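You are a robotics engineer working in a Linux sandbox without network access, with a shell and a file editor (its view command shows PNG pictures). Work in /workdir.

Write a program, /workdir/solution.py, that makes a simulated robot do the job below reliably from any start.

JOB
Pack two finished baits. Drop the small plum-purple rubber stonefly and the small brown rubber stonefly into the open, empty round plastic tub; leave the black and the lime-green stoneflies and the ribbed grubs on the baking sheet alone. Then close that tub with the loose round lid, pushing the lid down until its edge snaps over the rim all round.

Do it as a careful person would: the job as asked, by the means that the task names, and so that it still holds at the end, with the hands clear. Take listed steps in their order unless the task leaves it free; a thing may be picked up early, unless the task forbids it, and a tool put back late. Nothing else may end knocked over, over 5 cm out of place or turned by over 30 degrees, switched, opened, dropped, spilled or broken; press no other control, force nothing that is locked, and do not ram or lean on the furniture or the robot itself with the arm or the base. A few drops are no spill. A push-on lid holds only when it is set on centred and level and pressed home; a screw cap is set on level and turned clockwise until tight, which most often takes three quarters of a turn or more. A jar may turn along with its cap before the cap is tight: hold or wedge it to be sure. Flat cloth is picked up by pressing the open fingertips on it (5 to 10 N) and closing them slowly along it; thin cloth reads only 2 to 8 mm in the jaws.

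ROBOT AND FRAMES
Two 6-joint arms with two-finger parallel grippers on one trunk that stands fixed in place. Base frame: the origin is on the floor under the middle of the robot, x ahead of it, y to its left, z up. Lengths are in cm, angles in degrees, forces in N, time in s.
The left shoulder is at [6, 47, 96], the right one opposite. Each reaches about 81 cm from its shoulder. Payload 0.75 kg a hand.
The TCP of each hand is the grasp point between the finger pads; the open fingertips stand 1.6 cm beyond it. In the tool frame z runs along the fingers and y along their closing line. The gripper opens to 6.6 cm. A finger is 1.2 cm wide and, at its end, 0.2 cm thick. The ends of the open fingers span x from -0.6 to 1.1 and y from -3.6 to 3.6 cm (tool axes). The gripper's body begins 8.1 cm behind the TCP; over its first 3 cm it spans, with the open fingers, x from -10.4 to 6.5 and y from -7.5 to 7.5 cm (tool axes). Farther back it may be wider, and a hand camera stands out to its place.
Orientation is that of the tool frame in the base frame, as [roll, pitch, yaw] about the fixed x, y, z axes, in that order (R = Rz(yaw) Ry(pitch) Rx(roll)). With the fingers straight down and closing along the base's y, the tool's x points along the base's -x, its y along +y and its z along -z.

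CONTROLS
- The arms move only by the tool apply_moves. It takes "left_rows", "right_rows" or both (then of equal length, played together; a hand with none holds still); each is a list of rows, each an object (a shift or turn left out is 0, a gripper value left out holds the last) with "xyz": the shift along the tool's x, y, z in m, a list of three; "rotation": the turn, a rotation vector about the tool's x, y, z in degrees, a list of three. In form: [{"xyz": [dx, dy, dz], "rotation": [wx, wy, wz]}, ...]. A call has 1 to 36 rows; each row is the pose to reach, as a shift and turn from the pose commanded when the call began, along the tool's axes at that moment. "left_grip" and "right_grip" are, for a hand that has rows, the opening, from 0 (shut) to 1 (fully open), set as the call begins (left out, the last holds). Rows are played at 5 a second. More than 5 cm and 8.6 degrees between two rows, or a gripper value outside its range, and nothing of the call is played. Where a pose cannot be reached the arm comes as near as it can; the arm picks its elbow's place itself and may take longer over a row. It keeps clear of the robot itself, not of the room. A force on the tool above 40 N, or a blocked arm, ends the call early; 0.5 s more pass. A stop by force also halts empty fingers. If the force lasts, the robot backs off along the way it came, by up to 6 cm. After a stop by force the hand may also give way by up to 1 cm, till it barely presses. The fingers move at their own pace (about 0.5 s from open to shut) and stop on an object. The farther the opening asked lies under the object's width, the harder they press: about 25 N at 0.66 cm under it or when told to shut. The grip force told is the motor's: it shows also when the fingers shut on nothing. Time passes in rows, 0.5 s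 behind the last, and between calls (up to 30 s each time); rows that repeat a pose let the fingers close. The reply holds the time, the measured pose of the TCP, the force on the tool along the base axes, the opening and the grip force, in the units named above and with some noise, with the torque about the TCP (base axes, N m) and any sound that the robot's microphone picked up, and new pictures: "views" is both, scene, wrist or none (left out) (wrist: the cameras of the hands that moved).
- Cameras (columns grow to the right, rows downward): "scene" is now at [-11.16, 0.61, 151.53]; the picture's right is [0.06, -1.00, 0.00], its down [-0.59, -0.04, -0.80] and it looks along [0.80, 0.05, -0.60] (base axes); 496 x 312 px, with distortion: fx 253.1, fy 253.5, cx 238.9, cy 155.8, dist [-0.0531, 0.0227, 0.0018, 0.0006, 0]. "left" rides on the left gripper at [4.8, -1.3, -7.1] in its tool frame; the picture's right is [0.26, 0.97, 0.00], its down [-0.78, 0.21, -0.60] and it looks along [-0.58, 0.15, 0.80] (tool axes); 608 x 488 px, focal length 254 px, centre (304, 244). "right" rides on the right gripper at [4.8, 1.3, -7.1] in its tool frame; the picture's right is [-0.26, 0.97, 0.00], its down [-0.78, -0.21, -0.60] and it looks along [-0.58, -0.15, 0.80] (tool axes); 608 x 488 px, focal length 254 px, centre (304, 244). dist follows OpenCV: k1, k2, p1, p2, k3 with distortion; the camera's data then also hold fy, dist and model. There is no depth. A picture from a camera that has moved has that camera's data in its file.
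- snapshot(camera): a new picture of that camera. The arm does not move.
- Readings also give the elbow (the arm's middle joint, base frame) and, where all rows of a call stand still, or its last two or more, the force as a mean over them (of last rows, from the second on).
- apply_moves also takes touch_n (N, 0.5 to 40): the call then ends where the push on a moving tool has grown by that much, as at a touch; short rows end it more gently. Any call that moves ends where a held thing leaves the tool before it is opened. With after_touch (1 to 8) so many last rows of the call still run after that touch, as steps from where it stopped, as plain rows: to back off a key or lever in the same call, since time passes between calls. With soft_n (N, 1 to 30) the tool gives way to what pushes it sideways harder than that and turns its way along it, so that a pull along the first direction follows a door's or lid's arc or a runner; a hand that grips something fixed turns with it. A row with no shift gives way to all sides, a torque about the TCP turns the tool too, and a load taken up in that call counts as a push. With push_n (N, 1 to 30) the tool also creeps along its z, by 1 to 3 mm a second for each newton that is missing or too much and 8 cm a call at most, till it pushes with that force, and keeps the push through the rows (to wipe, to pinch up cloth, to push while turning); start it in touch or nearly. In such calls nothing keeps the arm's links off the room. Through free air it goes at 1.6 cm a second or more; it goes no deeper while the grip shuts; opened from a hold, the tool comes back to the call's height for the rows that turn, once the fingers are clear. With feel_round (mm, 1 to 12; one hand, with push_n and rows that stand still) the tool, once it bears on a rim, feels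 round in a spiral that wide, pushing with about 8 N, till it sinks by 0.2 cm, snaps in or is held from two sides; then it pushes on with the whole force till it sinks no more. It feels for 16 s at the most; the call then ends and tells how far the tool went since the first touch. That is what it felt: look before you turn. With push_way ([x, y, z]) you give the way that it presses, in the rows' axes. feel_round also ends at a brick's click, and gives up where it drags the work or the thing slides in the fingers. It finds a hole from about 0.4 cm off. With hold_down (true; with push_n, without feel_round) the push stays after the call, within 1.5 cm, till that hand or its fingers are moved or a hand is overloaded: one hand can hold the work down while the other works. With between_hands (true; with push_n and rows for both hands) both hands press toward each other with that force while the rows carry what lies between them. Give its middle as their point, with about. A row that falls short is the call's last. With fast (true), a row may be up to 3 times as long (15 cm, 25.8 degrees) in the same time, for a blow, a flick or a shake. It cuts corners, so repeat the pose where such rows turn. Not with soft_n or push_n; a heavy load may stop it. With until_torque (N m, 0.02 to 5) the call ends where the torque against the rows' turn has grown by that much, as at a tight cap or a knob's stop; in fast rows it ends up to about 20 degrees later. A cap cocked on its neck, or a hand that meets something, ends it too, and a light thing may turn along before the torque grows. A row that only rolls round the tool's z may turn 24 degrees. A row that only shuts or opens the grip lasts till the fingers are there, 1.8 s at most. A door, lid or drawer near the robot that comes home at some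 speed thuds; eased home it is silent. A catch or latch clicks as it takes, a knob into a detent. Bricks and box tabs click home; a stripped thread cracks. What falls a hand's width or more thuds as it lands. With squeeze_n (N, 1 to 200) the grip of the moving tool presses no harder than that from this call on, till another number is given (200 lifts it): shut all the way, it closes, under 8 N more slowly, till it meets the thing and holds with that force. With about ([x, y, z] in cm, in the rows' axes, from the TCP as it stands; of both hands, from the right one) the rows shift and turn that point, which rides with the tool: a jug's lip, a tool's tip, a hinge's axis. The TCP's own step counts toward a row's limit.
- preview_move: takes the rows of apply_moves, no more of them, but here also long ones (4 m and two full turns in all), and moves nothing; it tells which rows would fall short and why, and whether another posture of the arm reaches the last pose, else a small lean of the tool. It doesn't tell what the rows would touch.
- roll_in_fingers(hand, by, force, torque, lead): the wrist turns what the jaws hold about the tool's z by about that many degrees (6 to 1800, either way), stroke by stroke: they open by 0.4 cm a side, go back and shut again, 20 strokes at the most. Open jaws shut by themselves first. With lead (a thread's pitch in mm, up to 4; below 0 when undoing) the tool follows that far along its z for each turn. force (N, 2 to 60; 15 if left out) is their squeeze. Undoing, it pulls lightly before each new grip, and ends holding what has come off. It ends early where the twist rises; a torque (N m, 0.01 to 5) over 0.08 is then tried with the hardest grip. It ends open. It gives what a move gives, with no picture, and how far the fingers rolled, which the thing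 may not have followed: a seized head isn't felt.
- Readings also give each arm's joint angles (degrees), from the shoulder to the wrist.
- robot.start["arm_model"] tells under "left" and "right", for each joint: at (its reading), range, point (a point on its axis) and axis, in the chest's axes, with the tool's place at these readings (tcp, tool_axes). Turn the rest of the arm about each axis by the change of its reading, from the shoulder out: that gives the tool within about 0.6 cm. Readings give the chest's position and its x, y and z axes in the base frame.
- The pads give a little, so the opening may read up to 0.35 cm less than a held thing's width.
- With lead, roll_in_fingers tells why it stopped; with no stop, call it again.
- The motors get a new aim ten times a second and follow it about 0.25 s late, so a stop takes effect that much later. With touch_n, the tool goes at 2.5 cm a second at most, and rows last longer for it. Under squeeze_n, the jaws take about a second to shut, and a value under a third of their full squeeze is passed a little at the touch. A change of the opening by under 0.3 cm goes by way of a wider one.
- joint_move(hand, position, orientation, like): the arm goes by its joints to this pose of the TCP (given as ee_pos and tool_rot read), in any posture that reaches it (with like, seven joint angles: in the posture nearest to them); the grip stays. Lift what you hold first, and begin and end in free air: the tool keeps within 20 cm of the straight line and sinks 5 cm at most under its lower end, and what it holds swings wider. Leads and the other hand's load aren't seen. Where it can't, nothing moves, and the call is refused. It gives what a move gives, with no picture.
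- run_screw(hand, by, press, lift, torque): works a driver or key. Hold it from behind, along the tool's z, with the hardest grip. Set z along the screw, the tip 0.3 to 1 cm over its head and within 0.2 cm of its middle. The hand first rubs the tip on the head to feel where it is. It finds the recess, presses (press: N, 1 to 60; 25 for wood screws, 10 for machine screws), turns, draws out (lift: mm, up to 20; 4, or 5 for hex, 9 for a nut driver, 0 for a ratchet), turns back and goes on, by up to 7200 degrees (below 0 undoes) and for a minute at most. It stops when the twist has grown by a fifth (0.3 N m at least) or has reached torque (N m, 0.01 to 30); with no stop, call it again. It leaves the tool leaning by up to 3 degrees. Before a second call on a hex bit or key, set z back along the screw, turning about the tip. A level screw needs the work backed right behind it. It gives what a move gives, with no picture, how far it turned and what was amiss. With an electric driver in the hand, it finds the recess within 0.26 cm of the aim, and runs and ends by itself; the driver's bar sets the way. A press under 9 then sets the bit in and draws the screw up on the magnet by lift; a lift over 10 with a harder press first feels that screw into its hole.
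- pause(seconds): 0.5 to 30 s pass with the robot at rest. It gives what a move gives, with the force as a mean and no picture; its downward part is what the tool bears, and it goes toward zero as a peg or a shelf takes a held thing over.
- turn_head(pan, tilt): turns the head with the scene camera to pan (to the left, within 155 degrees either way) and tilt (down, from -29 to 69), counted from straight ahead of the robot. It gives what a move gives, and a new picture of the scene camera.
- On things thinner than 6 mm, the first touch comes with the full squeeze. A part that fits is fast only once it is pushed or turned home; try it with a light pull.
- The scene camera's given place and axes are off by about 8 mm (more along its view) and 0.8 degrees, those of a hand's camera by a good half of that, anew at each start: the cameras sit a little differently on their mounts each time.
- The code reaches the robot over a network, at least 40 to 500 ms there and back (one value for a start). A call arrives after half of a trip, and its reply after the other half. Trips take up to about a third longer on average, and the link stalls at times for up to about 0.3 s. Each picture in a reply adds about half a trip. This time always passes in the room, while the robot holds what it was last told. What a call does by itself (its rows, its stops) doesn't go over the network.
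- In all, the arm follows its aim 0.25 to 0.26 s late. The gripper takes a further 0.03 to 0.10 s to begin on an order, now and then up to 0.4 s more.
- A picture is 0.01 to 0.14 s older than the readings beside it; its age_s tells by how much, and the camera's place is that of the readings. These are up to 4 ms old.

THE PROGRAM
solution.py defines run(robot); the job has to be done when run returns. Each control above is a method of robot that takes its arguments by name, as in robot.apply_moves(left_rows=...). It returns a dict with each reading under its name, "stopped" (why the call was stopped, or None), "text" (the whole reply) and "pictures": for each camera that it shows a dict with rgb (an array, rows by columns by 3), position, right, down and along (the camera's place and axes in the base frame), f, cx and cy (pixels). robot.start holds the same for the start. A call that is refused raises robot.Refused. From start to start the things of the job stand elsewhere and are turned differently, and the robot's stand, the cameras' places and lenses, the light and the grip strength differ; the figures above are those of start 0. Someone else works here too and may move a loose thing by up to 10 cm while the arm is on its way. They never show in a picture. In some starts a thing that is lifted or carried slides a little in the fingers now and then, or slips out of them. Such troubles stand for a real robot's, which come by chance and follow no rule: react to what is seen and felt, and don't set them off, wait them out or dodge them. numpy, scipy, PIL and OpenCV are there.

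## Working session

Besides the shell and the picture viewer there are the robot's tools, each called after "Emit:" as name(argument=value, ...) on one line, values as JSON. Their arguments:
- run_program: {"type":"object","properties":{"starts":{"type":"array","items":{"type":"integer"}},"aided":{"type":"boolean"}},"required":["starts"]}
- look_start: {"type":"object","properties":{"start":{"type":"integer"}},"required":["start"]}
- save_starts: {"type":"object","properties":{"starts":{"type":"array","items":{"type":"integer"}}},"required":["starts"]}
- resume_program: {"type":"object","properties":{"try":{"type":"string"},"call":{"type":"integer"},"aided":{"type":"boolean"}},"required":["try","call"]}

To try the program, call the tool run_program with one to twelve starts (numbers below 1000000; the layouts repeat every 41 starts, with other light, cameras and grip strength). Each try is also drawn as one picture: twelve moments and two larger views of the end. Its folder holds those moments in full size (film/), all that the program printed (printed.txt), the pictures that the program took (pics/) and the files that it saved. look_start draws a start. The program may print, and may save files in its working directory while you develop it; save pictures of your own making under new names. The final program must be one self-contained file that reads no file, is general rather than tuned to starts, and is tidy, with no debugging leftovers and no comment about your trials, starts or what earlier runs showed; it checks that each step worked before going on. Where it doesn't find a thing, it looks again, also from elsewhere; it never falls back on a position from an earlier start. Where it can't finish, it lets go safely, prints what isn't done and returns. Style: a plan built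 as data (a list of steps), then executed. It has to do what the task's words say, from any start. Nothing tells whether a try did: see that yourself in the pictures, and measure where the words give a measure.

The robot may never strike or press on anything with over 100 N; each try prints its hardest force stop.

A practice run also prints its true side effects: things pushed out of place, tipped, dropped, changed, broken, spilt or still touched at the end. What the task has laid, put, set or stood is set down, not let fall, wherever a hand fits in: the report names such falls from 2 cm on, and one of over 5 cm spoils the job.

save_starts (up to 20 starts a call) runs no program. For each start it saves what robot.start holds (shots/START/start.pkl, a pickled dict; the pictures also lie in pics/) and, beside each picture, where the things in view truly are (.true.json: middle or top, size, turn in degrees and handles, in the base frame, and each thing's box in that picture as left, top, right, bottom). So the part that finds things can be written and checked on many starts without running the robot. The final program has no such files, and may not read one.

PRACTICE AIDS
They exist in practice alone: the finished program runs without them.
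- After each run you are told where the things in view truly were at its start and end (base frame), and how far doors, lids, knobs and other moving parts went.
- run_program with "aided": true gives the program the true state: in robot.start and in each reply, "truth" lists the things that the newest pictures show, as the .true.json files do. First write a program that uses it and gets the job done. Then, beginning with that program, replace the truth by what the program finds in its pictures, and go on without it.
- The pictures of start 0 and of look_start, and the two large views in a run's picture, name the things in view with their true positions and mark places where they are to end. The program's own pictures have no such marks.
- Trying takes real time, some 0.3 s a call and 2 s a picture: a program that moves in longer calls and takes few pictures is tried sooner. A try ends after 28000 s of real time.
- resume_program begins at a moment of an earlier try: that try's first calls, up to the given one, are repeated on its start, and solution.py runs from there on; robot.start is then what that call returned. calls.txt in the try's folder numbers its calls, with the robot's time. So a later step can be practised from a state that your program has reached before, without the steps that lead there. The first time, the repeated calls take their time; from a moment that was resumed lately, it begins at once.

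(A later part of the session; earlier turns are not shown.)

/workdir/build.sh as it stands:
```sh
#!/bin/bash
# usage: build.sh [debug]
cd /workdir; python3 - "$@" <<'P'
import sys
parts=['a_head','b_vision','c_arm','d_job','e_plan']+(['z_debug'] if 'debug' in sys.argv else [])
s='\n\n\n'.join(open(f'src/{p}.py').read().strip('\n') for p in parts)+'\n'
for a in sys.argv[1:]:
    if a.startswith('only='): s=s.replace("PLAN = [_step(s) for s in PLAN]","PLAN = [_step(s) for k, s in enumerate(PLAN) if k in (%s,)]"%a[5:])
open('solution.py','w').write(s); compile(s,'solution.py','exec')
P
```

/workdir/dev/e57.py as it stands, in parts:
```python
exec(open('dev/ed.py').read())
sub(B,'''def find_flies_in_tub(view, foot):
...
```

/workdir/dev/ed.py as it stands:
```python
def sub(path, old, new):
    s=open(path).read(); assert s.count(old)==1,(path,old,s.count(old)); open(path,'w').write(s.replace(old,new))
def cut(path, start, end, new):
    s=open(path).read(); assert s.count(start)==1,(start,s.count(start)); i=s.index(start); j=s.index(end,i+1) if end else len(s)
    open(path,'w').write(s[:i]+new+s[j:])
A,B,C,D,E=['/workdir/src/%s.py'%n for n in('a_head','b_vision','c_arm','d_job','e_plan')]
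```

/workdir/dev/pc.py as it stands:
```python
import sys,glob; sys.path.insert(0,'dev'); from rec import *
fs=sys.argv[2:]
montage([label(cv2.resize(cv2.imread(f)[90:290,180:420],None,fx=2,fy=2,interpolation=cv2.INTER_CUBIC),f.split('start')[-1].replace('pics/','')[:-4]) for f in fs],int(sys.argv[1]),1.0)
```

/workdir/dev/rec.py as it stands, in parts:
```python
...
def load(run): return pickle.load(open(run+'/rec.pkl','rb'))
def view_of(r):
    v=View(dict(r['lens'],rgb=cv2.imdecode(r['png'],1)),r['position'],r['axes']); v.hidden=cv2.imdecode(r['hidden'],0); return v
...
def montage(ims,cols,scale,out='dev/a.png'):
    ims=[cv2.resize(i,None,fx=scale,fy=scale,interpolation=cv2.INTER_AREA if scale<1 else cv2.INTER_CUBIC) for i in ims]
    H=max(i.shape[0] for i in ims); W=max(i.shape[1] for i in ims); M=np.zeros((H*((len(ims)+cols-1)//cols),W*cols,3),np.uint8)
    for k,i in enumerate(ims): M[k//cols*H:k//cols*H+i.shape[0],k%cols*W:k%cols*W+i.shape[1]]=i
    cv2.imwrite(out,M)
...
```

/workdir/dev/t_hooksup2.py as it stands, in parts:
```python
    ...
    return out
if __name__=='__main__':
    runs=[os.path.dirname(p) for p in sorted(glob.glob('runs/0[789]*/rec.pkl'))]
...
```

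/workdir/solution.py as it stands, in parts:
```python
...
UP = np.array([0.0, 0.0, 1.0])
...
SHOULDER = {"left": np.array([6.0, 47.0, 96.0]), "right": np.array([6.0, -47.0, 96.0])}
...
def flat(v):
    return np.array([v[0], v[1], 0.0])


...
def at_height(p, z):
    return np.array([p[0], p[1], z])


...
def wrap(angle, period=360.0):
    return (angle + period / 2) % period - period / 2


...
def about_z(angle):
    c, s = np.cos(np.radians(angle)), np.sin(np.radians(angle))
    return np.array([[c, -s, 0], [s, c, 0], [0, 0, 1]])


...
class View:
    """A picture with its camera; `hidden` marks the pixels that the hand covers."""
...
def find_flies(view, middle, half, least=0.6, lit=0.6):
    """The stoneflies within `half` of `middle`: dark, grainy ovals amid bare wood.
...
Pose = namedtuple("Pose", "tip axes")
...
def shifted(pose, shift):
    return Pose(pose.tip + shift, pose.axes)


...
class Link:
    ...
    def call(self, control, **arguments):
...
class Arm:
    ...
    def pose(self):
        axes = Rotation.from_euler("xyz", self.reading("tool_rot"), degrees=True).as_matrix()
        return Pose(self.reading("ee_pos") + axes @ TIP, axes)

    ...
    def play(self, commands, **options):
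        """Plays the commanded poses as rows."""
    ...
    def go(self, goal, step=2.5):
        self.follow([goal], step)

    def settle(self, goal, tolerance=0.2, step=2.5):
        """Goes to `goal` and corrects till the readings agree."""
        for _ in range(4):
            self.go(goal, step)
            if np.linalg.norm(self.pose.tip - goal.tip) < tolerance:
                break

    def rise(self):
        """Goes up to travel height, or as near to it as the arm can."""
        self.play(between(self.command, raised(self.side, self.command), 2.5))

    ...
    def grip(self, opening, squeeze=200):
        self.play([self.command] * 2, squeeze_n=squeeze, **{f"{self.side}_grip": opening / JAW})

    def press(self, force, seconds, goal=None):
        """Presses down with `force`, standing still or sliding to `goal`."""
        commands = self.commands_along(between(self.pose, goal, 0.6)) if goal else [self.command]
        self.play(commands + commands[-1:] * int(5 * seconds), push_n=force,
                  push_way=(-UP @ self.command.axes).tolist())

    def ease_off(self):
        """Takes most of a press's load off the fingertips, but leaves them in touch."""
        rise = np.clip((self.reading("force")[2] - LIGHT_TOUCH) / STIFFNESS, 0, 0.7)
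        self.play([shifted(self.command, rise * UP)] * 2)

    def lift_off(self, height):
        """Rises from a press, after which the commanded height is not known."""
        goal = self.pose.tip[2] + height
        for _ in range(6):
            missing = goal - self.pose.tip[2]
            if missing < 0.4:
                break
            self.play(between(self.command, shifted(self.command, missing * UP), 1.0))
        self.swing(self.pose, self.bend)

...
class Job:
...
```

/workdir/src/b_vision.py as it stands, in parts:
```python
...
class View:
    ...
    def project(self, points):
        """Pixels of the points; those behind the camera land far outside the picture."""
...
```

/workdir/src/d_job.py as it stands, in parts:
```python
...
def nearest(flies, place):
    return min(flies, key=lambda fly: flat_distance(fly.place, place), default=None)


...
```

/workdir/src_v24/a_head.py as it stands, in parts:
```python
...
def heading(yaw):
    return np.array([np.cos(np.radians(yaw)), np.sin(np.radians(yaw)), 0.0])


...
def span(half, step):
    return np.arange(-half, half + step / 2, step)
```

View /workdir/dev/a.png

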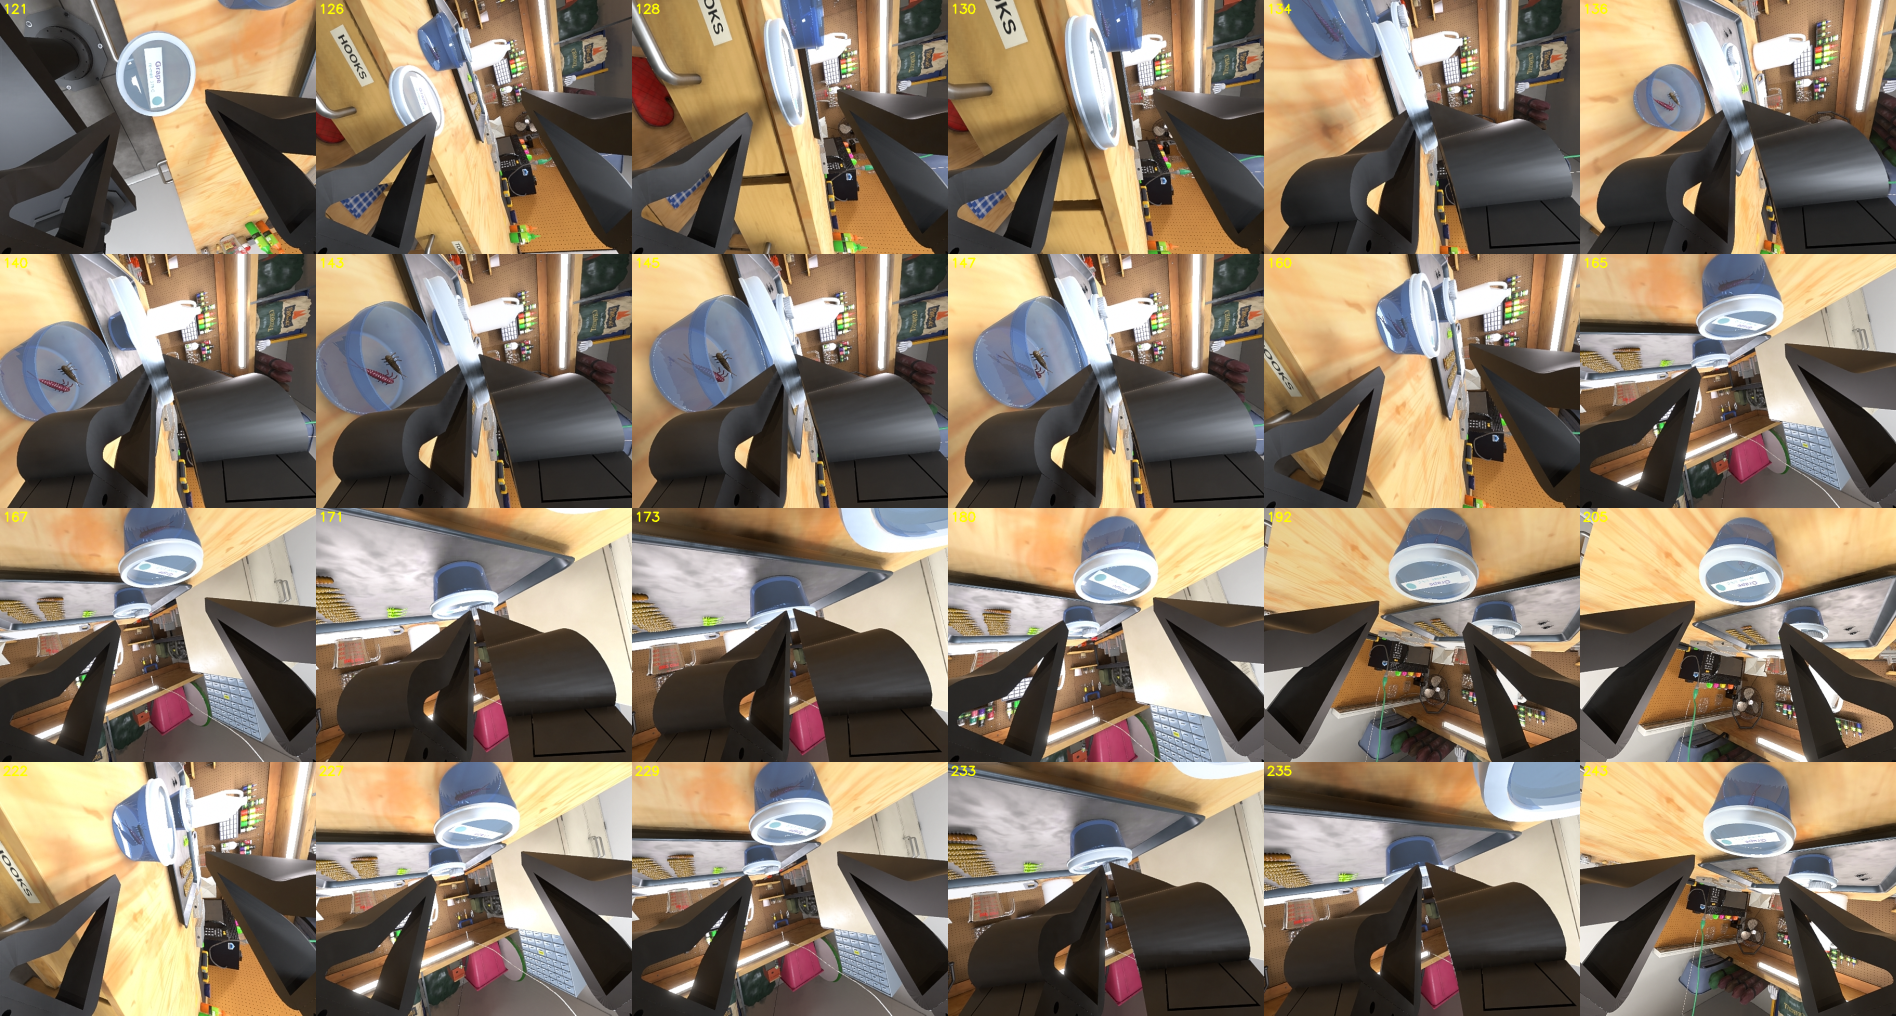

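```bash
cd /workdir && cp dev/final_v24.py solution.py && cat >> solution.py <<'E'


def run(robot):
    np.set_printoptions(precision=2, suppress=True)
    pics = {s: robot.snapshot(camera=s)["pictures"][s] for s in SHOULDER}
    robot.start["pictures"] = pics
    job = Job(robot)
    arm = job.arms[0]
    arm.command = arm.pose
    home = arm.pose
    def show(tag):
        r = job.link.call("snapshot", camera="left")
        T = [(t["centre"], t.get("yaw"), t.get("tilt")) for t in r["truth"] if "brown" in t["name"]]
        print(tag, arm.pose.tip, arm.opening, T, job.link.heard)
        return T
    for k in range(4):
        try:
            goal = arm.pose.tip[2] + 0.1
            trace = []
            for _ in range(12):
                if arm.pose.tip[2] >= goal: break
                arm.play([shifted(arm.command, 0.1 * UP)])
                trace.append("%s" % (arm.pose.tip - home.tip))
            print(*trace)
            arm.grip(0.0, 7.5)
            T = show("shut")
            if arm.opening < 0.15: break
            at = arm.pose
            arm.lift_off(1.5)
            print("   lifted", arm.opening)
            back = flat(np.array([32.0, 19.1, 0]) - T[0][0]) if T else 0 * UP
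            arm.settle(shifted(at, back + 0.1 * UP), 0.1)
            arm.grip(1.6, 7.5)
            arm.lift_off(1.5)
            arm.grip(3.0)
            arm.settle(shifted(home, 1.2 * UP), 0.15)
            arm.press(6, 2.4)
            arm.ease_off()
            show("   down at")
        except Trouble as t:
            print(t)
E
```

```text
(no output)
```

Emit:
resume_program(try="104_start2018", call=57, aided=true)

```text
start 2018: the program ran to its end; ended at 174 s after 73 calls; force stops 0; side effects: none; picture: runs/108_start2018/film.png
truly, at the start (base frame, cm): plum stonefly middle [52.5, 13.5, 94.3], turned -157.0 degrees; bait tub middle [41.6, 12.4, 97.0], turned 7.0 degrees; brown stonefly middle [32.0, 19.1, 94.3], turned 58.0 degrees; tool drawer middle [48.6, -37.4, 83.5], slid to 0.0 (shut 0.0, open 30.0); jug cap middle [66.9, 12.0, 101.2], turned -90.0 degrees; hook drawer middle [48.6, 5.4, 83.5], slid to 0.0 (shut 0.0, open 30.0); tub lid middle [47.0, -10.0, 94.6], turned -90.0 degrees
truly, at the end (base frame, cm): plum stonefly middle [42.3, 12.4, 94.7], turned -47.0 degrees; bait tub middle [41.6, 12.4, 97.0], turned 7.0 degrees; brown stonefly middle [32.1, 19.0, 94.3], turned 56.0 degrees; hook drawer middle [48.6, 5.4, 83.5], slid to 0.0 (shut 0.0, open 30.0); tub lid middle [47.0, -10.0, 94.6], turned -90.0 degrees; jug cap middle [66.9, 12.0, 101.2], turned -90.0 degrees; plastisol puck middle [67.9, 9.7, 96.7], turned -90.0 degrees; bait tub middle [67.9, 9.7, 97.4], turned -90.0 degrees; tub lid middle [67.9, 9.7, 99.9], turned -90.0 degrees; tool drawer middle [48.6, -37.4, 83.5], slid to 0.0 (shut 0.0, open 30.0)
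truly, parts that move: tool drawer slides from 0 (shut) to 300 (open) mm: 0 at the start, 0 to 0 on the way, 0 at the end; hook drawer slides from 0 (shut) to 300 (open) mm: 0 at the start, 0 to 0 on the way, 0 at the end
[-0.01  0.    0.  ] [-0.02  0.01 -0.  ] [-0.15  0.11 -0.01] [-0.21  0.09 -0.01] [-0.26  0.13  0.  ] [-0.29  0.15  0.07] [-0.27  0.14  0.09] [-0.27  0.1   0.21]
shut [32.75 19.7  94.34] 0.63 [([32.1, 18.8, 94.4], 56.0, 37)] 
   lifted 0.63
   down at [33.03 19.66 94.04] 3.01 [([31.9, 19.2, 94.3], 56.0, 60)] 
[0.01 0.07 0.  ] [-0.04  0.14  0.02] [-0.09  0.16  0.02] [-0.17  0.19  0.  ] [-0.22  0.22  0.02] [-0.21  0.2   0.04] [-0.21  0.23  0.13]
shut [32.72 19.75 94.24] 0.61 [([32.2, 19.0, 94.4], 55.0, 29)] 
   lifted 0.61
   down at [33.03 19.54 94.08] 3.02 [([32.1, 19.1, 94.3], 56.0, 0)] 
[ 0.06 -0.07  0.03] [ 0.05 -0.07  0.03] [ 0.03 -0.05  0.03] [-0.06  0.02  0.04] [-0.06  0.03  0.04] [-0.12  0.07  0.04] [-0.16  0.1   0.05] [-0.2   0.13  0.07] [-0.25  0.16  0.1 ] [-0.25  0.16  0.16]
shut [32.79 19.73 94.36] 0.65 [([32.2, 18.9, 94.4], 56.0, 1)] 
the left arm was stopped: stopped in row 2 (left hand): the held thing left the tool; the commanded pose is now the measured one
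[-0.19  0.12  1.15] [-0.18  0.16  1.11] [-0.18  0.16  1.11] [-0.19  0.17  1.11] [-0.26  0.19  1.12] [-0.3   0.23  1.13] [-0.32  0.26  1.14] [-0.37  0.29  1.17] [-0.35  0.29  1.22] [-0.36  0.28  1.35]
shut [32.63 19.86 95.44] 0.06 [([32.1, 19.0, 94.3], 56.0, 0)]
```

```bash
cd /workdir && cp dev/final_v24.py solution.py; python3 dev/pc.py 4 $(ls runs/108_start2018/pics/*left.png | tail -8)
```

```text
(no output)
```

View /workdir/dev/a.png

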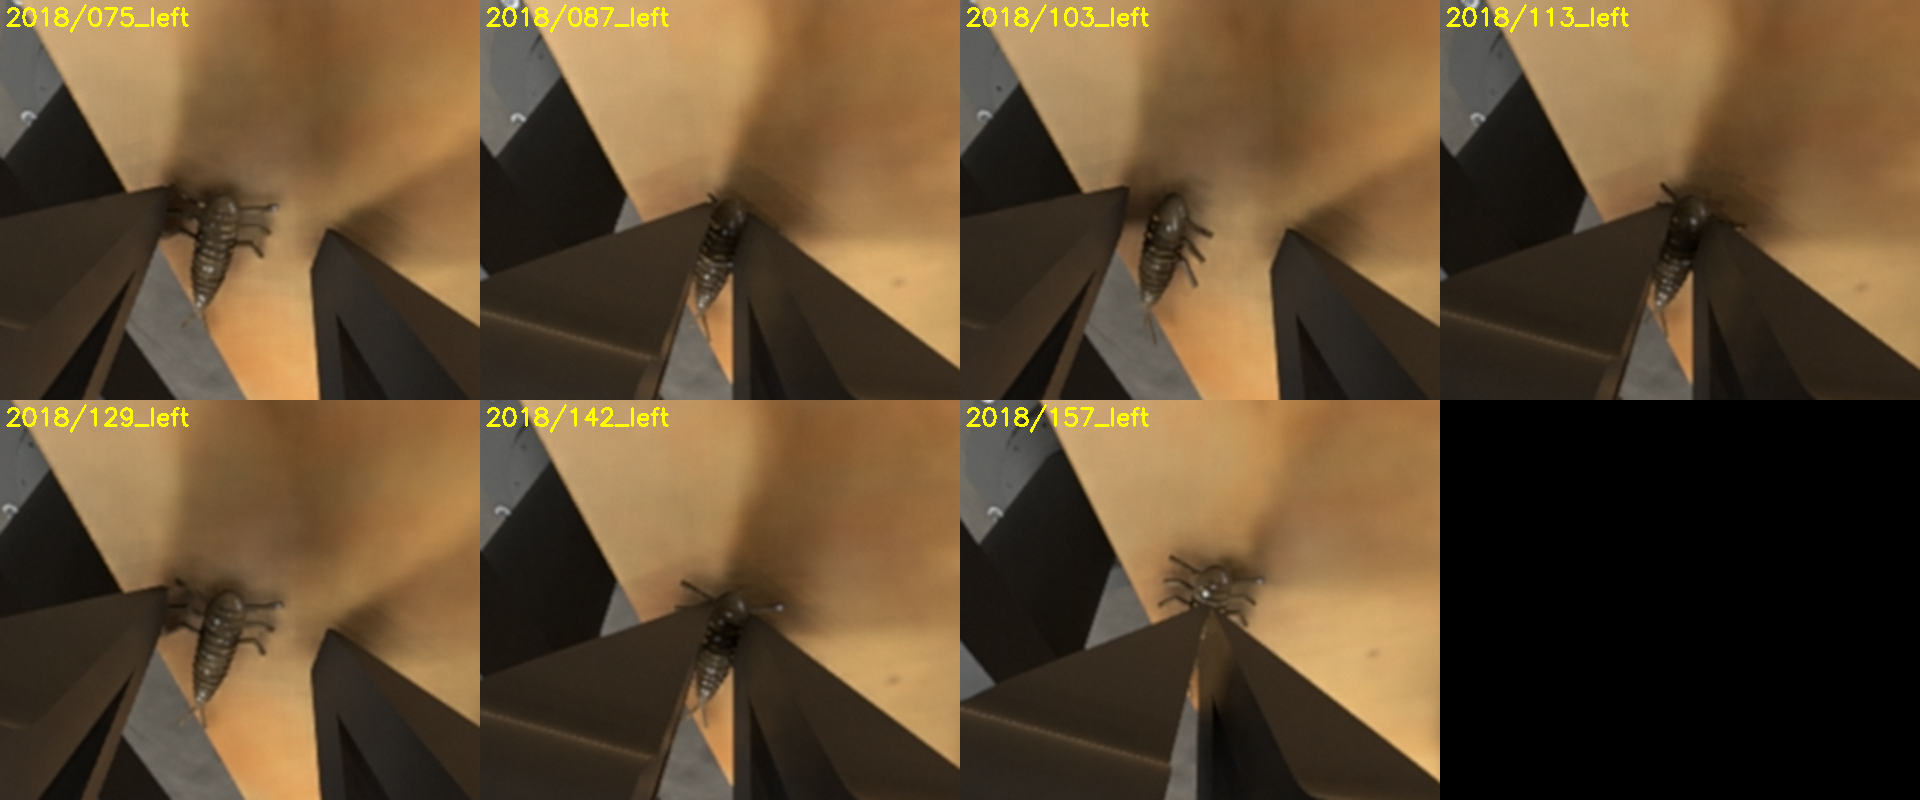

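```bash
cd /workdir && python3 - <<'P'
exec(open('dev/ed.py').read())
sub(C,'''    def lift_off(self, height):''','''    def unload(self):
        """Takes the rest of the load off the fingertips, till they just begin to rise."""
        height = self.pose.tip[2]
        for _ in range(10):
            self.play([shifted(self.command, 0.1 * UP)] * 2)
            if self.pose.tip[2] > height + 0.03:
                break

    def lift_off(self, height):''')
sub(D,'''            arm.ease_off()
''','''            arm.ease_off()
            if np.linalg.norm(inland) > 0.1:
                arm.unload()  # a loaded fingertip would catch on the bench's edge
''')
P
./build.sh; python3 dev/lint.py; cp solution.py dev/cand.py
cat > dev/t_inl.py <<'E'
import sys,glob; sys.path.insert(0,'dev'); from rec import *
def view(f):
    j=json.load(open(f[:-3]+'json')); j['rgb']=cv2.imread(f)[...,::-1]; return View(j)
for n in (62,64,68):
    print(n,find_flies(view('runs/104_start2018/pics/%03d_left.png'%n),np.array([32,19.5,94.]),4.5,0.5,0.0))
for p in sorted(glob.glob('runs/0[89]*/rec.pkl')):
    run=os.path.dirname(p); n=int(run.split('start')[-1])
    for r in load(run):
        if r['f']=='find_flies' and r['args'][1]==4.5 and r['opening']>6:
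            for f in find_flies(view_of(r),*r['args'],**r['kw']):
                if np.linalg.norm(f.inland)>0.02 or n%41==9: print(run,n%41,f.kind,f.place,f.inland)
E
python3 dev/t_inl.py
cat >> solution.py <<'E'


def run(robot):
    np.set_printoptions(precision=2, suppress=True)
    pics = {s: robot.snapshot(camera=s)["pictures"][s] for s in SHOULDER}
    robot.start["pictures"] = pics
    job = Job(robot)
    arm = job.arms[0]
    arm.command = arm.pose
    home = arm.pose
    def show(tag):
        r = job.link.call("snapshot", camera="left")
        T = [(t["centre"], t.get("yaw"), t.get("tilt")) for t in r["truth"] if "brown" in t["name"]]
        print(tag, arm.pose.tip, arm.opening, T, job.link.heard)
        return T
    for k in range(4):
        try:
            arm.unload()
            print("   unloaded", arm.pose.tip)
            arm.grip(0.0, 7.5)
            T = show("shut")
            if arm.opening < 0.15: break
            at = arm.pose
            arm.lift_off(1.5)
            print("   lifted", arm.opening)
            if k == 3: break
            back = flat(np.array([32.0, 19.1, 0]) - T[0][0]) if T else 0 * UP
            arm.settle(shifted(at, back + 0.1 * UP), 0.1)
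            arm.grip(1.6, 7.5)
            arm.lift_off(1.5)
            arm.grip(3.0)
            arm.settle(shifted(home, 1.2 * UP), 0.15)
            arm.press(6, 2.4)
            arm.ease_off()
            show("   down at")
        except Trouble as t:
            print(t); break
E
```

```text
1584 lines
62 [Fly(kind='brown', place=array([32.4, 19.8, 94. ]), yaw=np.int64(60), score=np.float64(0.8726074812234149), inland=array([0., 0., 0.]))]
64 [Fly(kind='brown', place=array([32.5, 20.2, 94. ]), yaw=np.int64(70), score=np.float64(0.8200554557098793), inland=array([0.47, 0.02, 0.  ]))]
68 [Fly(kind='brown', place=array([32.4, 20. , 94. ]), yaw=np.int64(60), score=np.float64(0.8046956593615829), inland=array([ 0.14, -0.04,  0.  ])), Fly(kind='brown', place=array([34.3, 16.7, 94. ]), yaw=np.int64(60), score=np.float64(0.7773077923036044), inland=array([-0.13,  0.41,  0.  ]))]
runs/096_start1075 9 plum [52.07 13.47 94.  ] [0. 0. 0.]
runs/096_start1075 9 plum [52.07 13.57 94.  ] [0. 0. 0.]
runs/096_start1075 9 brown [32.57 19.97 94.  ] [0.39 0.03 0.  ]
runs/096_start1097 31 plum [49.73 19.93 94.  ] [-0.   -0.32  0.  ]
```

Emit:
resume_program(try="104_start2018", call=57, aided=true)

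```text
start 2018: the program ran to its end; ended at 165 s after 56 calls; force stops 0; side effects: none; picture: runs/109_start2018/film.png
truly, at the start (base frame, cm): plum stonefly middle [52.5, 13.5, 94.3], turned -157.0 degrees; bait tub middle [41.6, 12.4, 97.0], turned 7.0 degrees; brown stonefly middle [32.0, 19.1, 94.3], turned 58.0 degrees; tool drawer middle [48.6, -37.4, 83.5], slid to 0.0 (shut 0.0, open 30.0); jug cap middle [66.9, 12.0, 101.2], turned -90.0 degrees; hook drawer middle [48.6, 5.4, 83.5], slid to 0.0 (shut 0.0, open 30.0); tub lid middle [47.0, -10.0, 94.6], turned -90.0 degrees
truly, at the end (base frame, cm): plum stonefly middle [42.3, 12.4, 94.7], turned -47.0 degrees; bait tub middle [41.6, 12.4, 97.0], turned 7.0 degrees; hook drawer middle [48.6, 5.4, 83.5], slid to 0.0 (shut 0.0, open 30.0); tub lid middle [47.0, -10.0, 94.6], turned -90.0 degrees; jug cap middle [66.9, 12.0, 101.2], turned -90.0 degrees; bait tub middle [67.9, 9.7, 97.4], turned -90.0 degrees; plastisol puck middle [67.9, 9.7, 96.7], turned -90.0 degrees; tub lid middle [67.9, 9.7, 99.9], turned -90.0 degrees; tool drawer middle [48.6, -37.4, 83.5], slid to 0.0 (shut 0.0, open 30.0)
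truly, parts that move: tool drawer slides from 0 (shut) to 300 (open) mm: 0 at the start, 0 to 0 on the way, 0 at the end; hook drawer slides from 0 (shut) to 300 (open) mm: 0 at the start, 0 to 0 on the way, 0 at the end
   unloaded [32.71 19.73 94.12]
shut [32.73 19.68 94.21] 0.73 [([32.2, 19.0, 94.4], 56.0, 9)] 
   lifted 0.73
   down at [33.03 19.65 94.1 ] 2.98 [([32.0, 19.2, 94.3], 56.0, 0)] 
   unloaded [32.81 19.8  94.16]
shut [32.82 19.79 94.2 ] 0.66 [([32.3, 19.0, 94.5], 56.0, 9)] 
   lifted 0.66
   down at [33.22 19.46 94.05] 2.97 [([31.8, 19.1, 94.3], 56.0, 0)] 
   unloaded [33.05 19.62 94.08]
shut [33.05 19.62 94.07] 0.0 []
```

```bash
cd /workdir && cp dev/cand.py solution.py; python3 dev/ver4.py runs/104_start20{09,10,11,12,13,14,15,16,17,19,20}
```

```text
(no output)
```

View /workdir/dev/a.png

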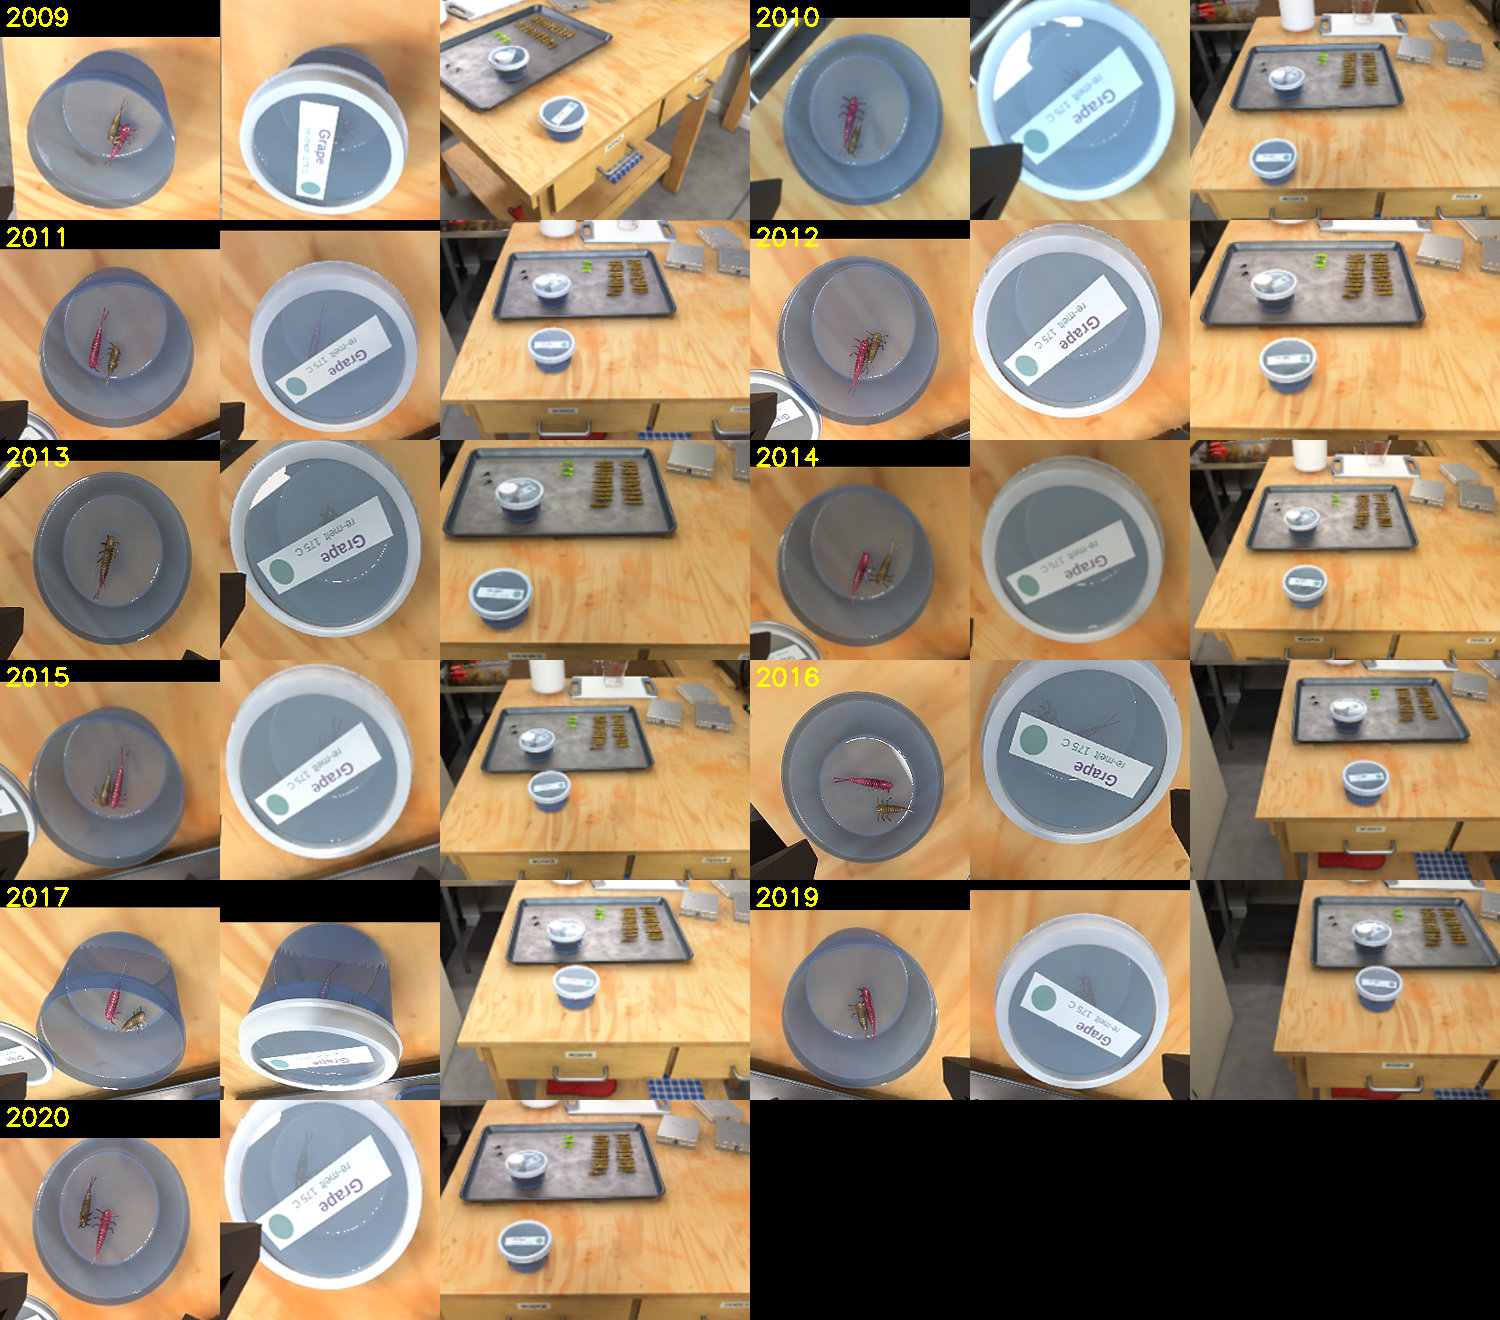

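```bash
cd /workdir && python3 dev/pc.py 4 $(ls runs/109_start2018/pics/*left.png | tail -6); cp dev/a.png dev/b.png; python3 - <<'P'
import cv2,glob,numpy as np
a=cv2.imread('dev/b.png'); f=cv2.imread(sorted(glob.glob('runs/109_start2018/pics/*left.png'))[-1]); g=cv2.imread(sorted(glob.glob('runs/109_start2018/film/*.png'))[-1])
a[400:800,960:1440]=cv2.resize(f,(480,400)); h,w=g.shape[:2]; a[400:800,1440:1920]=cv2.resize(g[int(h*.35):int(h*.85),int(w*.2):int(w*.55)],(480,400),interpolation=cv2.INTER_CUBIC); cv2.imwrite('dev/a.png',a)
P
```

```text
(no output)
```

View /workdir/dev/a.png

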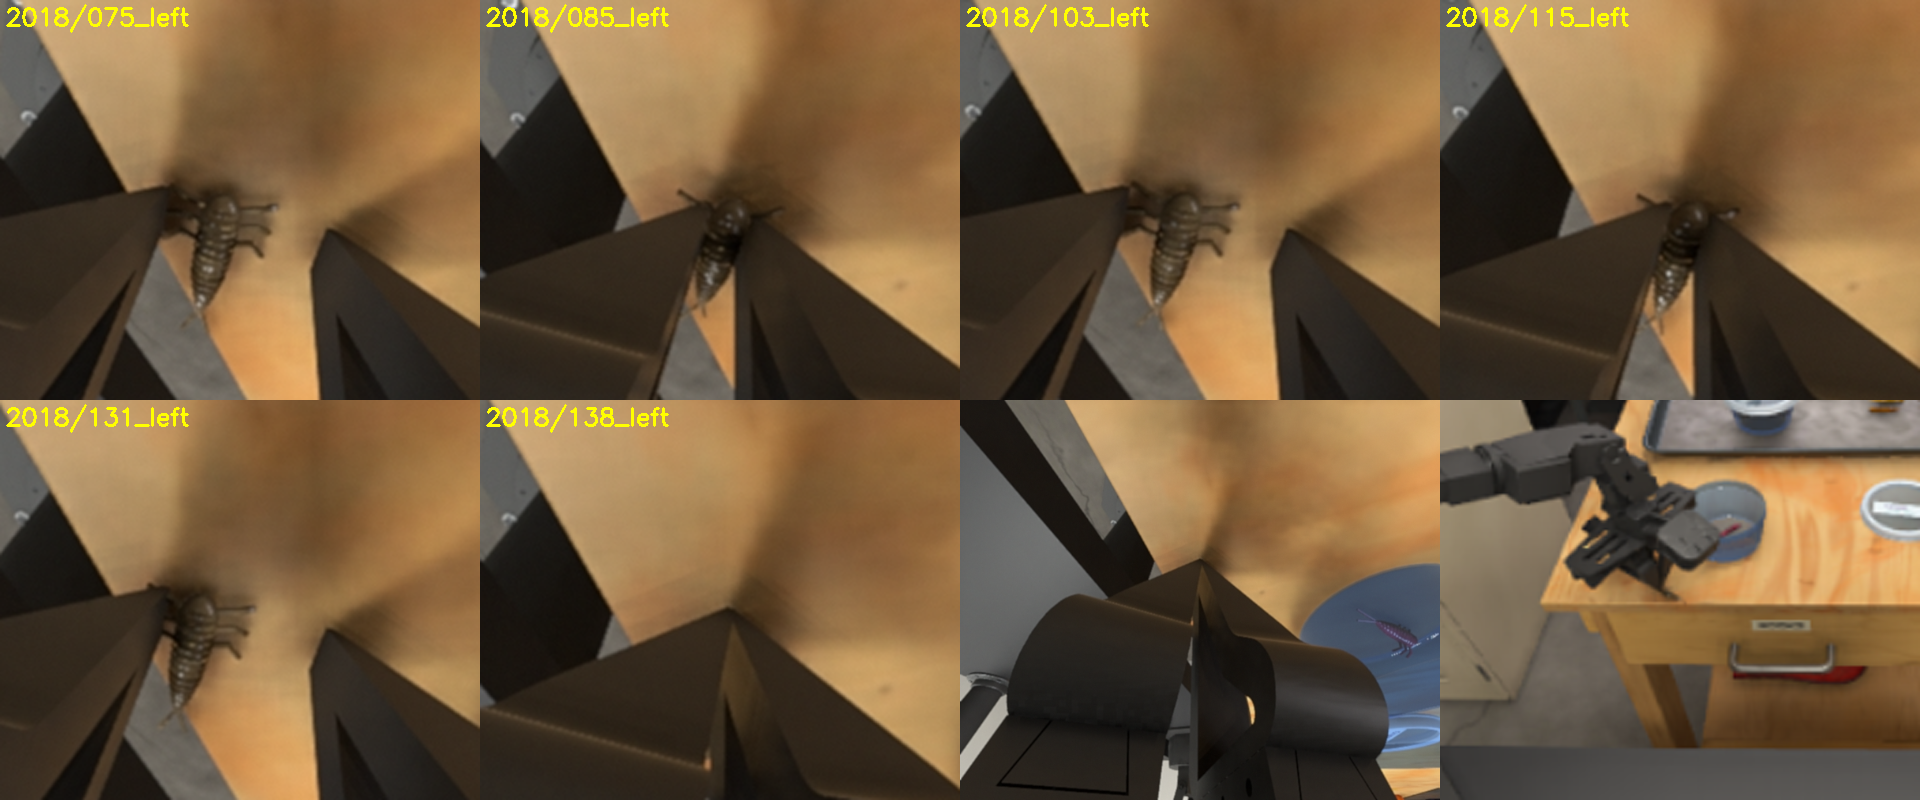

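```bash
cd /workdir && cat > dev/t_aim.py <<'E'
import sys,glob; sys.path.insert(0,'dev'); from rec import *
def view(f):
    j=json.load(open(f[:-3]+'json')); j['rgb']=cv2.imread(f)[...,::-1]; return View(j)
def tile(v,fly,text):
    a=span(2.6,1/40); P=fly.place+0.4*UP+a[:,None,None]*heading(fly.yaw)+span(1.6,1/40)[None,:,None]*heading(fly.yaw+90)
    im=cv2.remap(bgr(v),v.project(P).astype(np.float32),None,cv2.INTER_CUBIC); h,w=im.shape[:2]
    for d,c in((0,(0,255,0)),(-20,(255,255,255)),(20,(255,255,255))):
        cv2.line(im,(0,h//2+d),(25,h//2+d),c,1); cv2.line(im,(w-25,h//2+d),(w,h//2+d),c,1)
    cv2.putText(im,text,(2,14),0,0.5,(255,255,0),1); return im
if __name__=='__main__':
    ims=[]
    for n in (62,64,68):
        v=view('runs/104_start2018/pics/%03d_left.png'%n); ims.append(tile(v,find_flies(v,np.array([32,19.5,94.]),4.5,0.5,0.0)[0],'2018/%d'%n))
    for p in sorted(glob.glob('runs/0[89]*/rec.pkl'))[::-1]:
        run=os.path.dirname(p)
        for r in load(run):
            if r['f']=='find_flies' and r['args'][1]==4.5 and r['opening']<4 and len(ims)<75:
                v=view_of(r); f=nearest(find_flies(v,*r['args'],**r['kw']),r['args'][0])
                if f: ims.append(tile(v,f,run.split('start')[-1]))
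    montage(ims,15,1.0)
E
python3 dev/t_aim.py
```

```text
(no output)
```

View /workdir/dev/a.png

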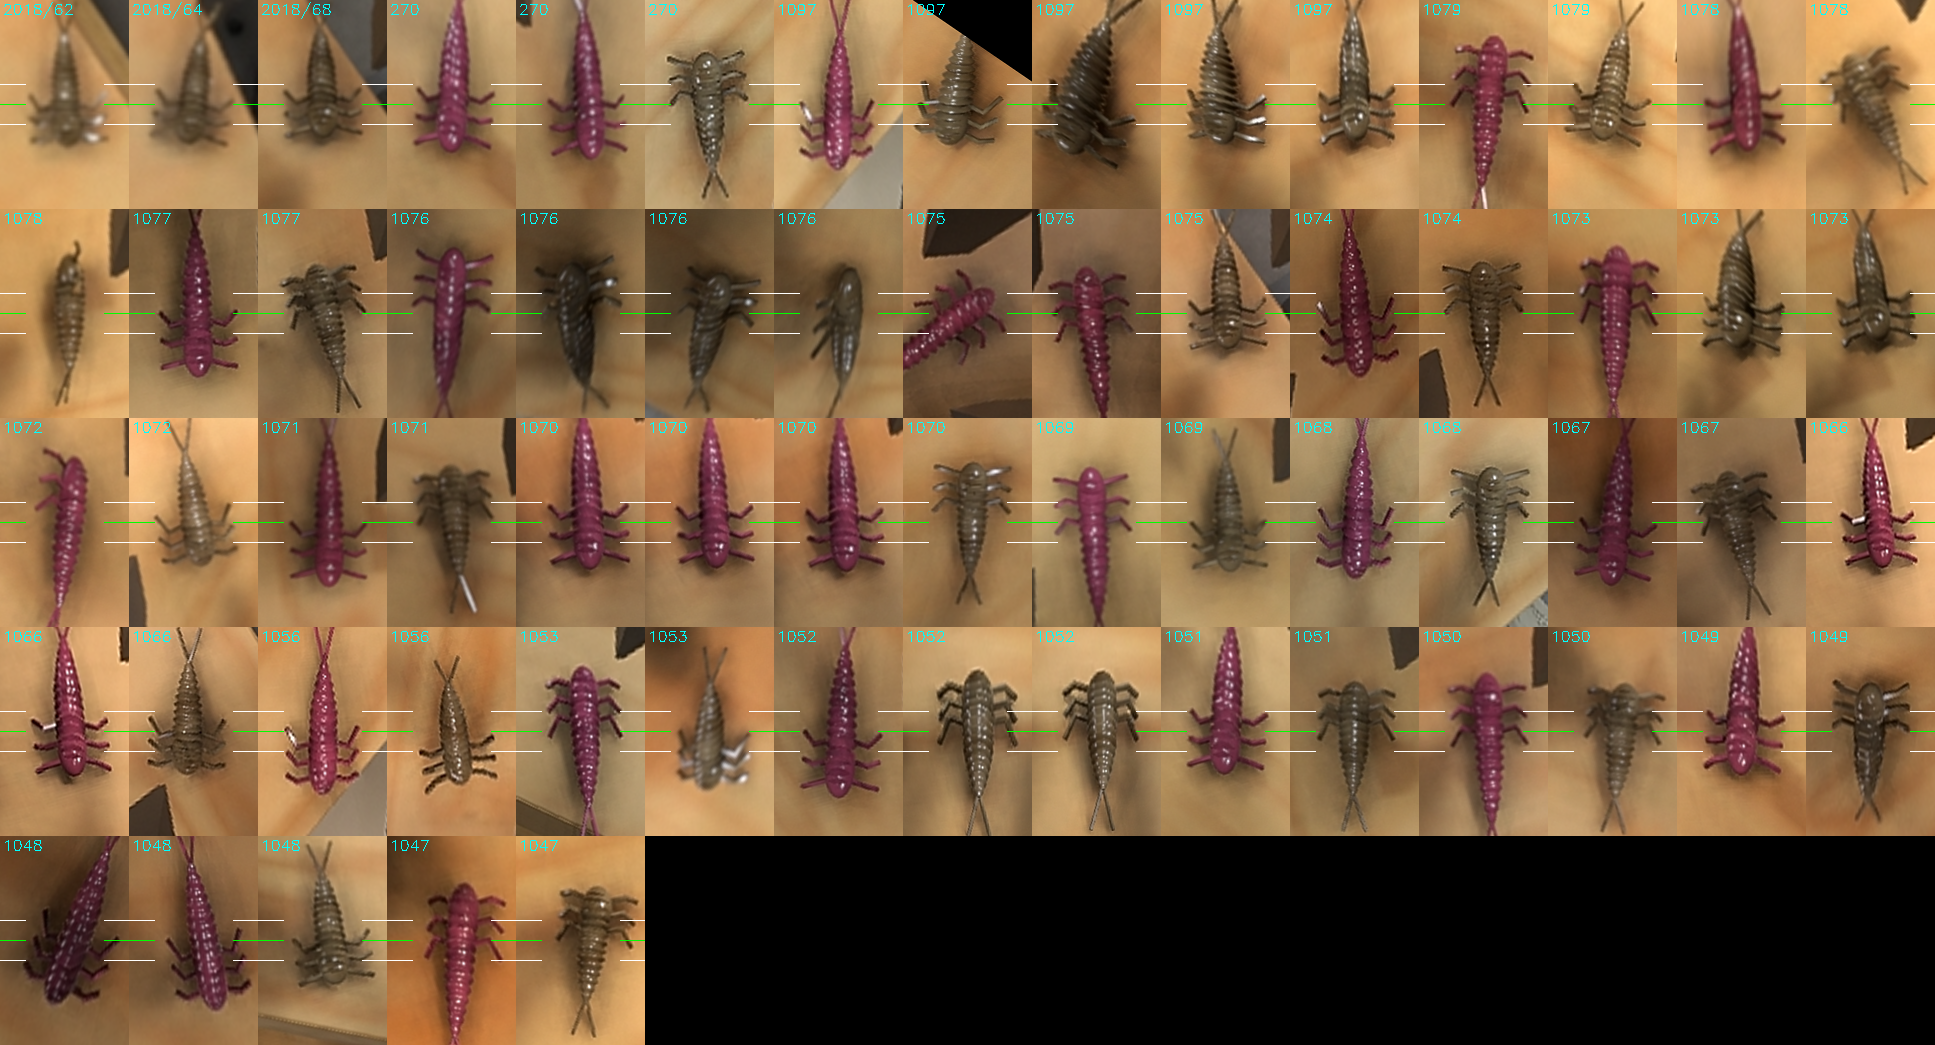

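```bash
cd /workdir && cp dev/cand.py solution.py && cat >> solution.py <<'E'


def run(robot):
    np.set_printoptions(precision=2, suppress=True)
    pics = {s: robot.snapshot(camera=s)["pictures"][s] for s in SHOULDER}
    robot.start["pictures"] = pics
    job = Job(robot)
    arm = job.arms[0]
    arm.command = arm.pose
    home = arm.pose
    def fly():
        for cam in ("left", "scene"):
            r = job.link.call("snapshot", camera=cam)
            for t in r["truth"]:
                if "brown" in t["name"]: return np.array(t["centre"]), t["yaw"], t["tilt"]
    arm.unload(); arm.grip(0.0, 7.5); at = arm.pose
    arm.lift_off(1.0); arm.go(shifted(at, np.array([3, 5, 1.0]))); arm.settle(shifted(at, np.array([3, 5, 0.1])))
    arm.grip(1.6, 7.5); arm.lift_off(1.5); arm.grip(3.0)
    for d, e in ((0.9, 0.3), (0, 0.3), (-0.9, 0.3), (0.5, -0.3), (-0.5, -0.3), (0.9, -0.5), (0, 0.6), (-0.9, -0.5), (1.2, 0.3), (-1.2, 0.3), (0.9, 0.6)):
        try:
            c, yaw, tilt = fly()
            goal = Pose(at_height(c, 94.05) + d * heading(yaw) + e * heading(yaw + 90), about_z(wrap(yaw - 58, 180)) @ home.axes)
            arm.settle(shifted(goal, 1.2 * UP), 0.2)
            arm.press(6, 2.4)
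            arm.ease_off()
            tip = arm.pose.tip
            arm.grip(0.0, 7.5)
            f = fly()
            print("along %.2f across %.2f yaw %d tilt %d -> opening %.2f" % ((tip - c) @ heading(yaw), (tip - c) @ heading(yaw + 90), yaw, tilt, arm.opening),
                  f and "moved along %.2f tilt %d" % ((f[0] - c) @ heading(yaw), f[2]))
            arm.grip(3.0, 7.5)
            arm.lift_off(2.0)
        except Exception as t:
            print(t); break
E
```

```text
(no output)
```

Emit:
resume_program(try="104_start2018", call=57, aided=true)

```text
start 2018: the program ran to its end; ended at 278 s after 133 calls; force stops 0; side effects: none; picture: runs/110_start2018/film.png
truly, at the start (base frame, cm): plum stonefly middle [52.5, 13.5, 94.3], turned -157.0 degrees; bait tub middle [41.6, 12.4, 97.0], turned 7.0 degrees; brown stonefly middle [32.0, 19.1, 94.3], turned 58.0 degrees; tool drawer middle [48.6, -37.4, 83.5], slid to 0.0 (shut 0.0, open 30.0); jug cap middle [66.9, 12.0, 101.2], turned -90.0 degrees; hook drawer middle [48.6, 5.4, 83.5], slid to 0.0 (shut 0.0, open 30.0); tub lid middle [47.0, -10.0, 94.6], turned -90.0 degrees
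truly, at the end (base frame, cm): bait tub middle [41.6, 12.4, 97.0], turned 7.0 degrees; brown stonefly middle [35.2, 25.6, 94.3], turned -8.0 degrees; hook drawer middle [48.6, 5.4, 83.5], slid to 0.0 (shut 0.0, open 30.0); jug cap middle [66.9, 12.0, 101.2], turned -90.0 degrees; plastisol puck middle [67.9, 9.7, 96.7], turned -90.0 degrees; bait tub middle [67.9, 9.7, 97.4], turned -90.0 degrees; tub lid middle [67.9, 9.7, 99.9], turned -90.0 degrees; tub lid middle [47.0, -10.0, 94.6], turned -90.0 degrees; tool drawer middle [48.6, -37.4, 83.5], slid to 0.0 (shut 0.0, open 30.0)
truly, parts that move: tool drawer slides from 0 (shut) to 300 (open) mm: 0 at the start, 0 to 0 on the way, 0 at the end; hook drawer slides from 0 (shut) to 300 (open) mm: 0 at the start, 0 to 0 on the way, 0 at the end
along 0.92 across 0.24 yaw 56 tilt 60 -> opening 0.63 moved along 0.14 tilt 32
along 0.03 across 0.26 yaw 54 tilt 60 -> opening 0.76 moved along 0.07 tilt 60
along -0.92 across 0.37 yaw 52 tilt 60 -> opening 0.00 moved along 0.51 tilt 0
along 0.78 across -0.40 yaw 1 tilt 0 -> opening 0.70 moved along 0.00 tilt 9
along -0.63 across -0.32 yaw -1 tilt 0 -> opening 0.73 moved along 0.11 tilt 3
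along 1.31 across -0.57 yaw -11 tilt 0 -> opening 0.78 moved along 0.02 tilt 0
along -0.02 across 0.67 yaw -12 tilt 0 -> opening 0.72 moved along 0.05 tilt 1
along -0.84 across -0.52 yaw -14 tilt 0 -> opening 0.58 moved along 0.15 tilt 18
along 1.59 across 0.05 yaw -1 tilt 0 -> opening 0.68 moved along -0.01 tilt 0
along -1.21 across 0.24 yaw -2 tilt 0 -> opening 0.41 moved along -0.00 tilt 8
along 1.29 across 0.43 yaw -6 tilt 0 -> opening 0.68 moved along -0.19 tilt 2
```

```bash
cd /workdir && cp dev/final_v24.py solution.py
```

```text
(no output)
```

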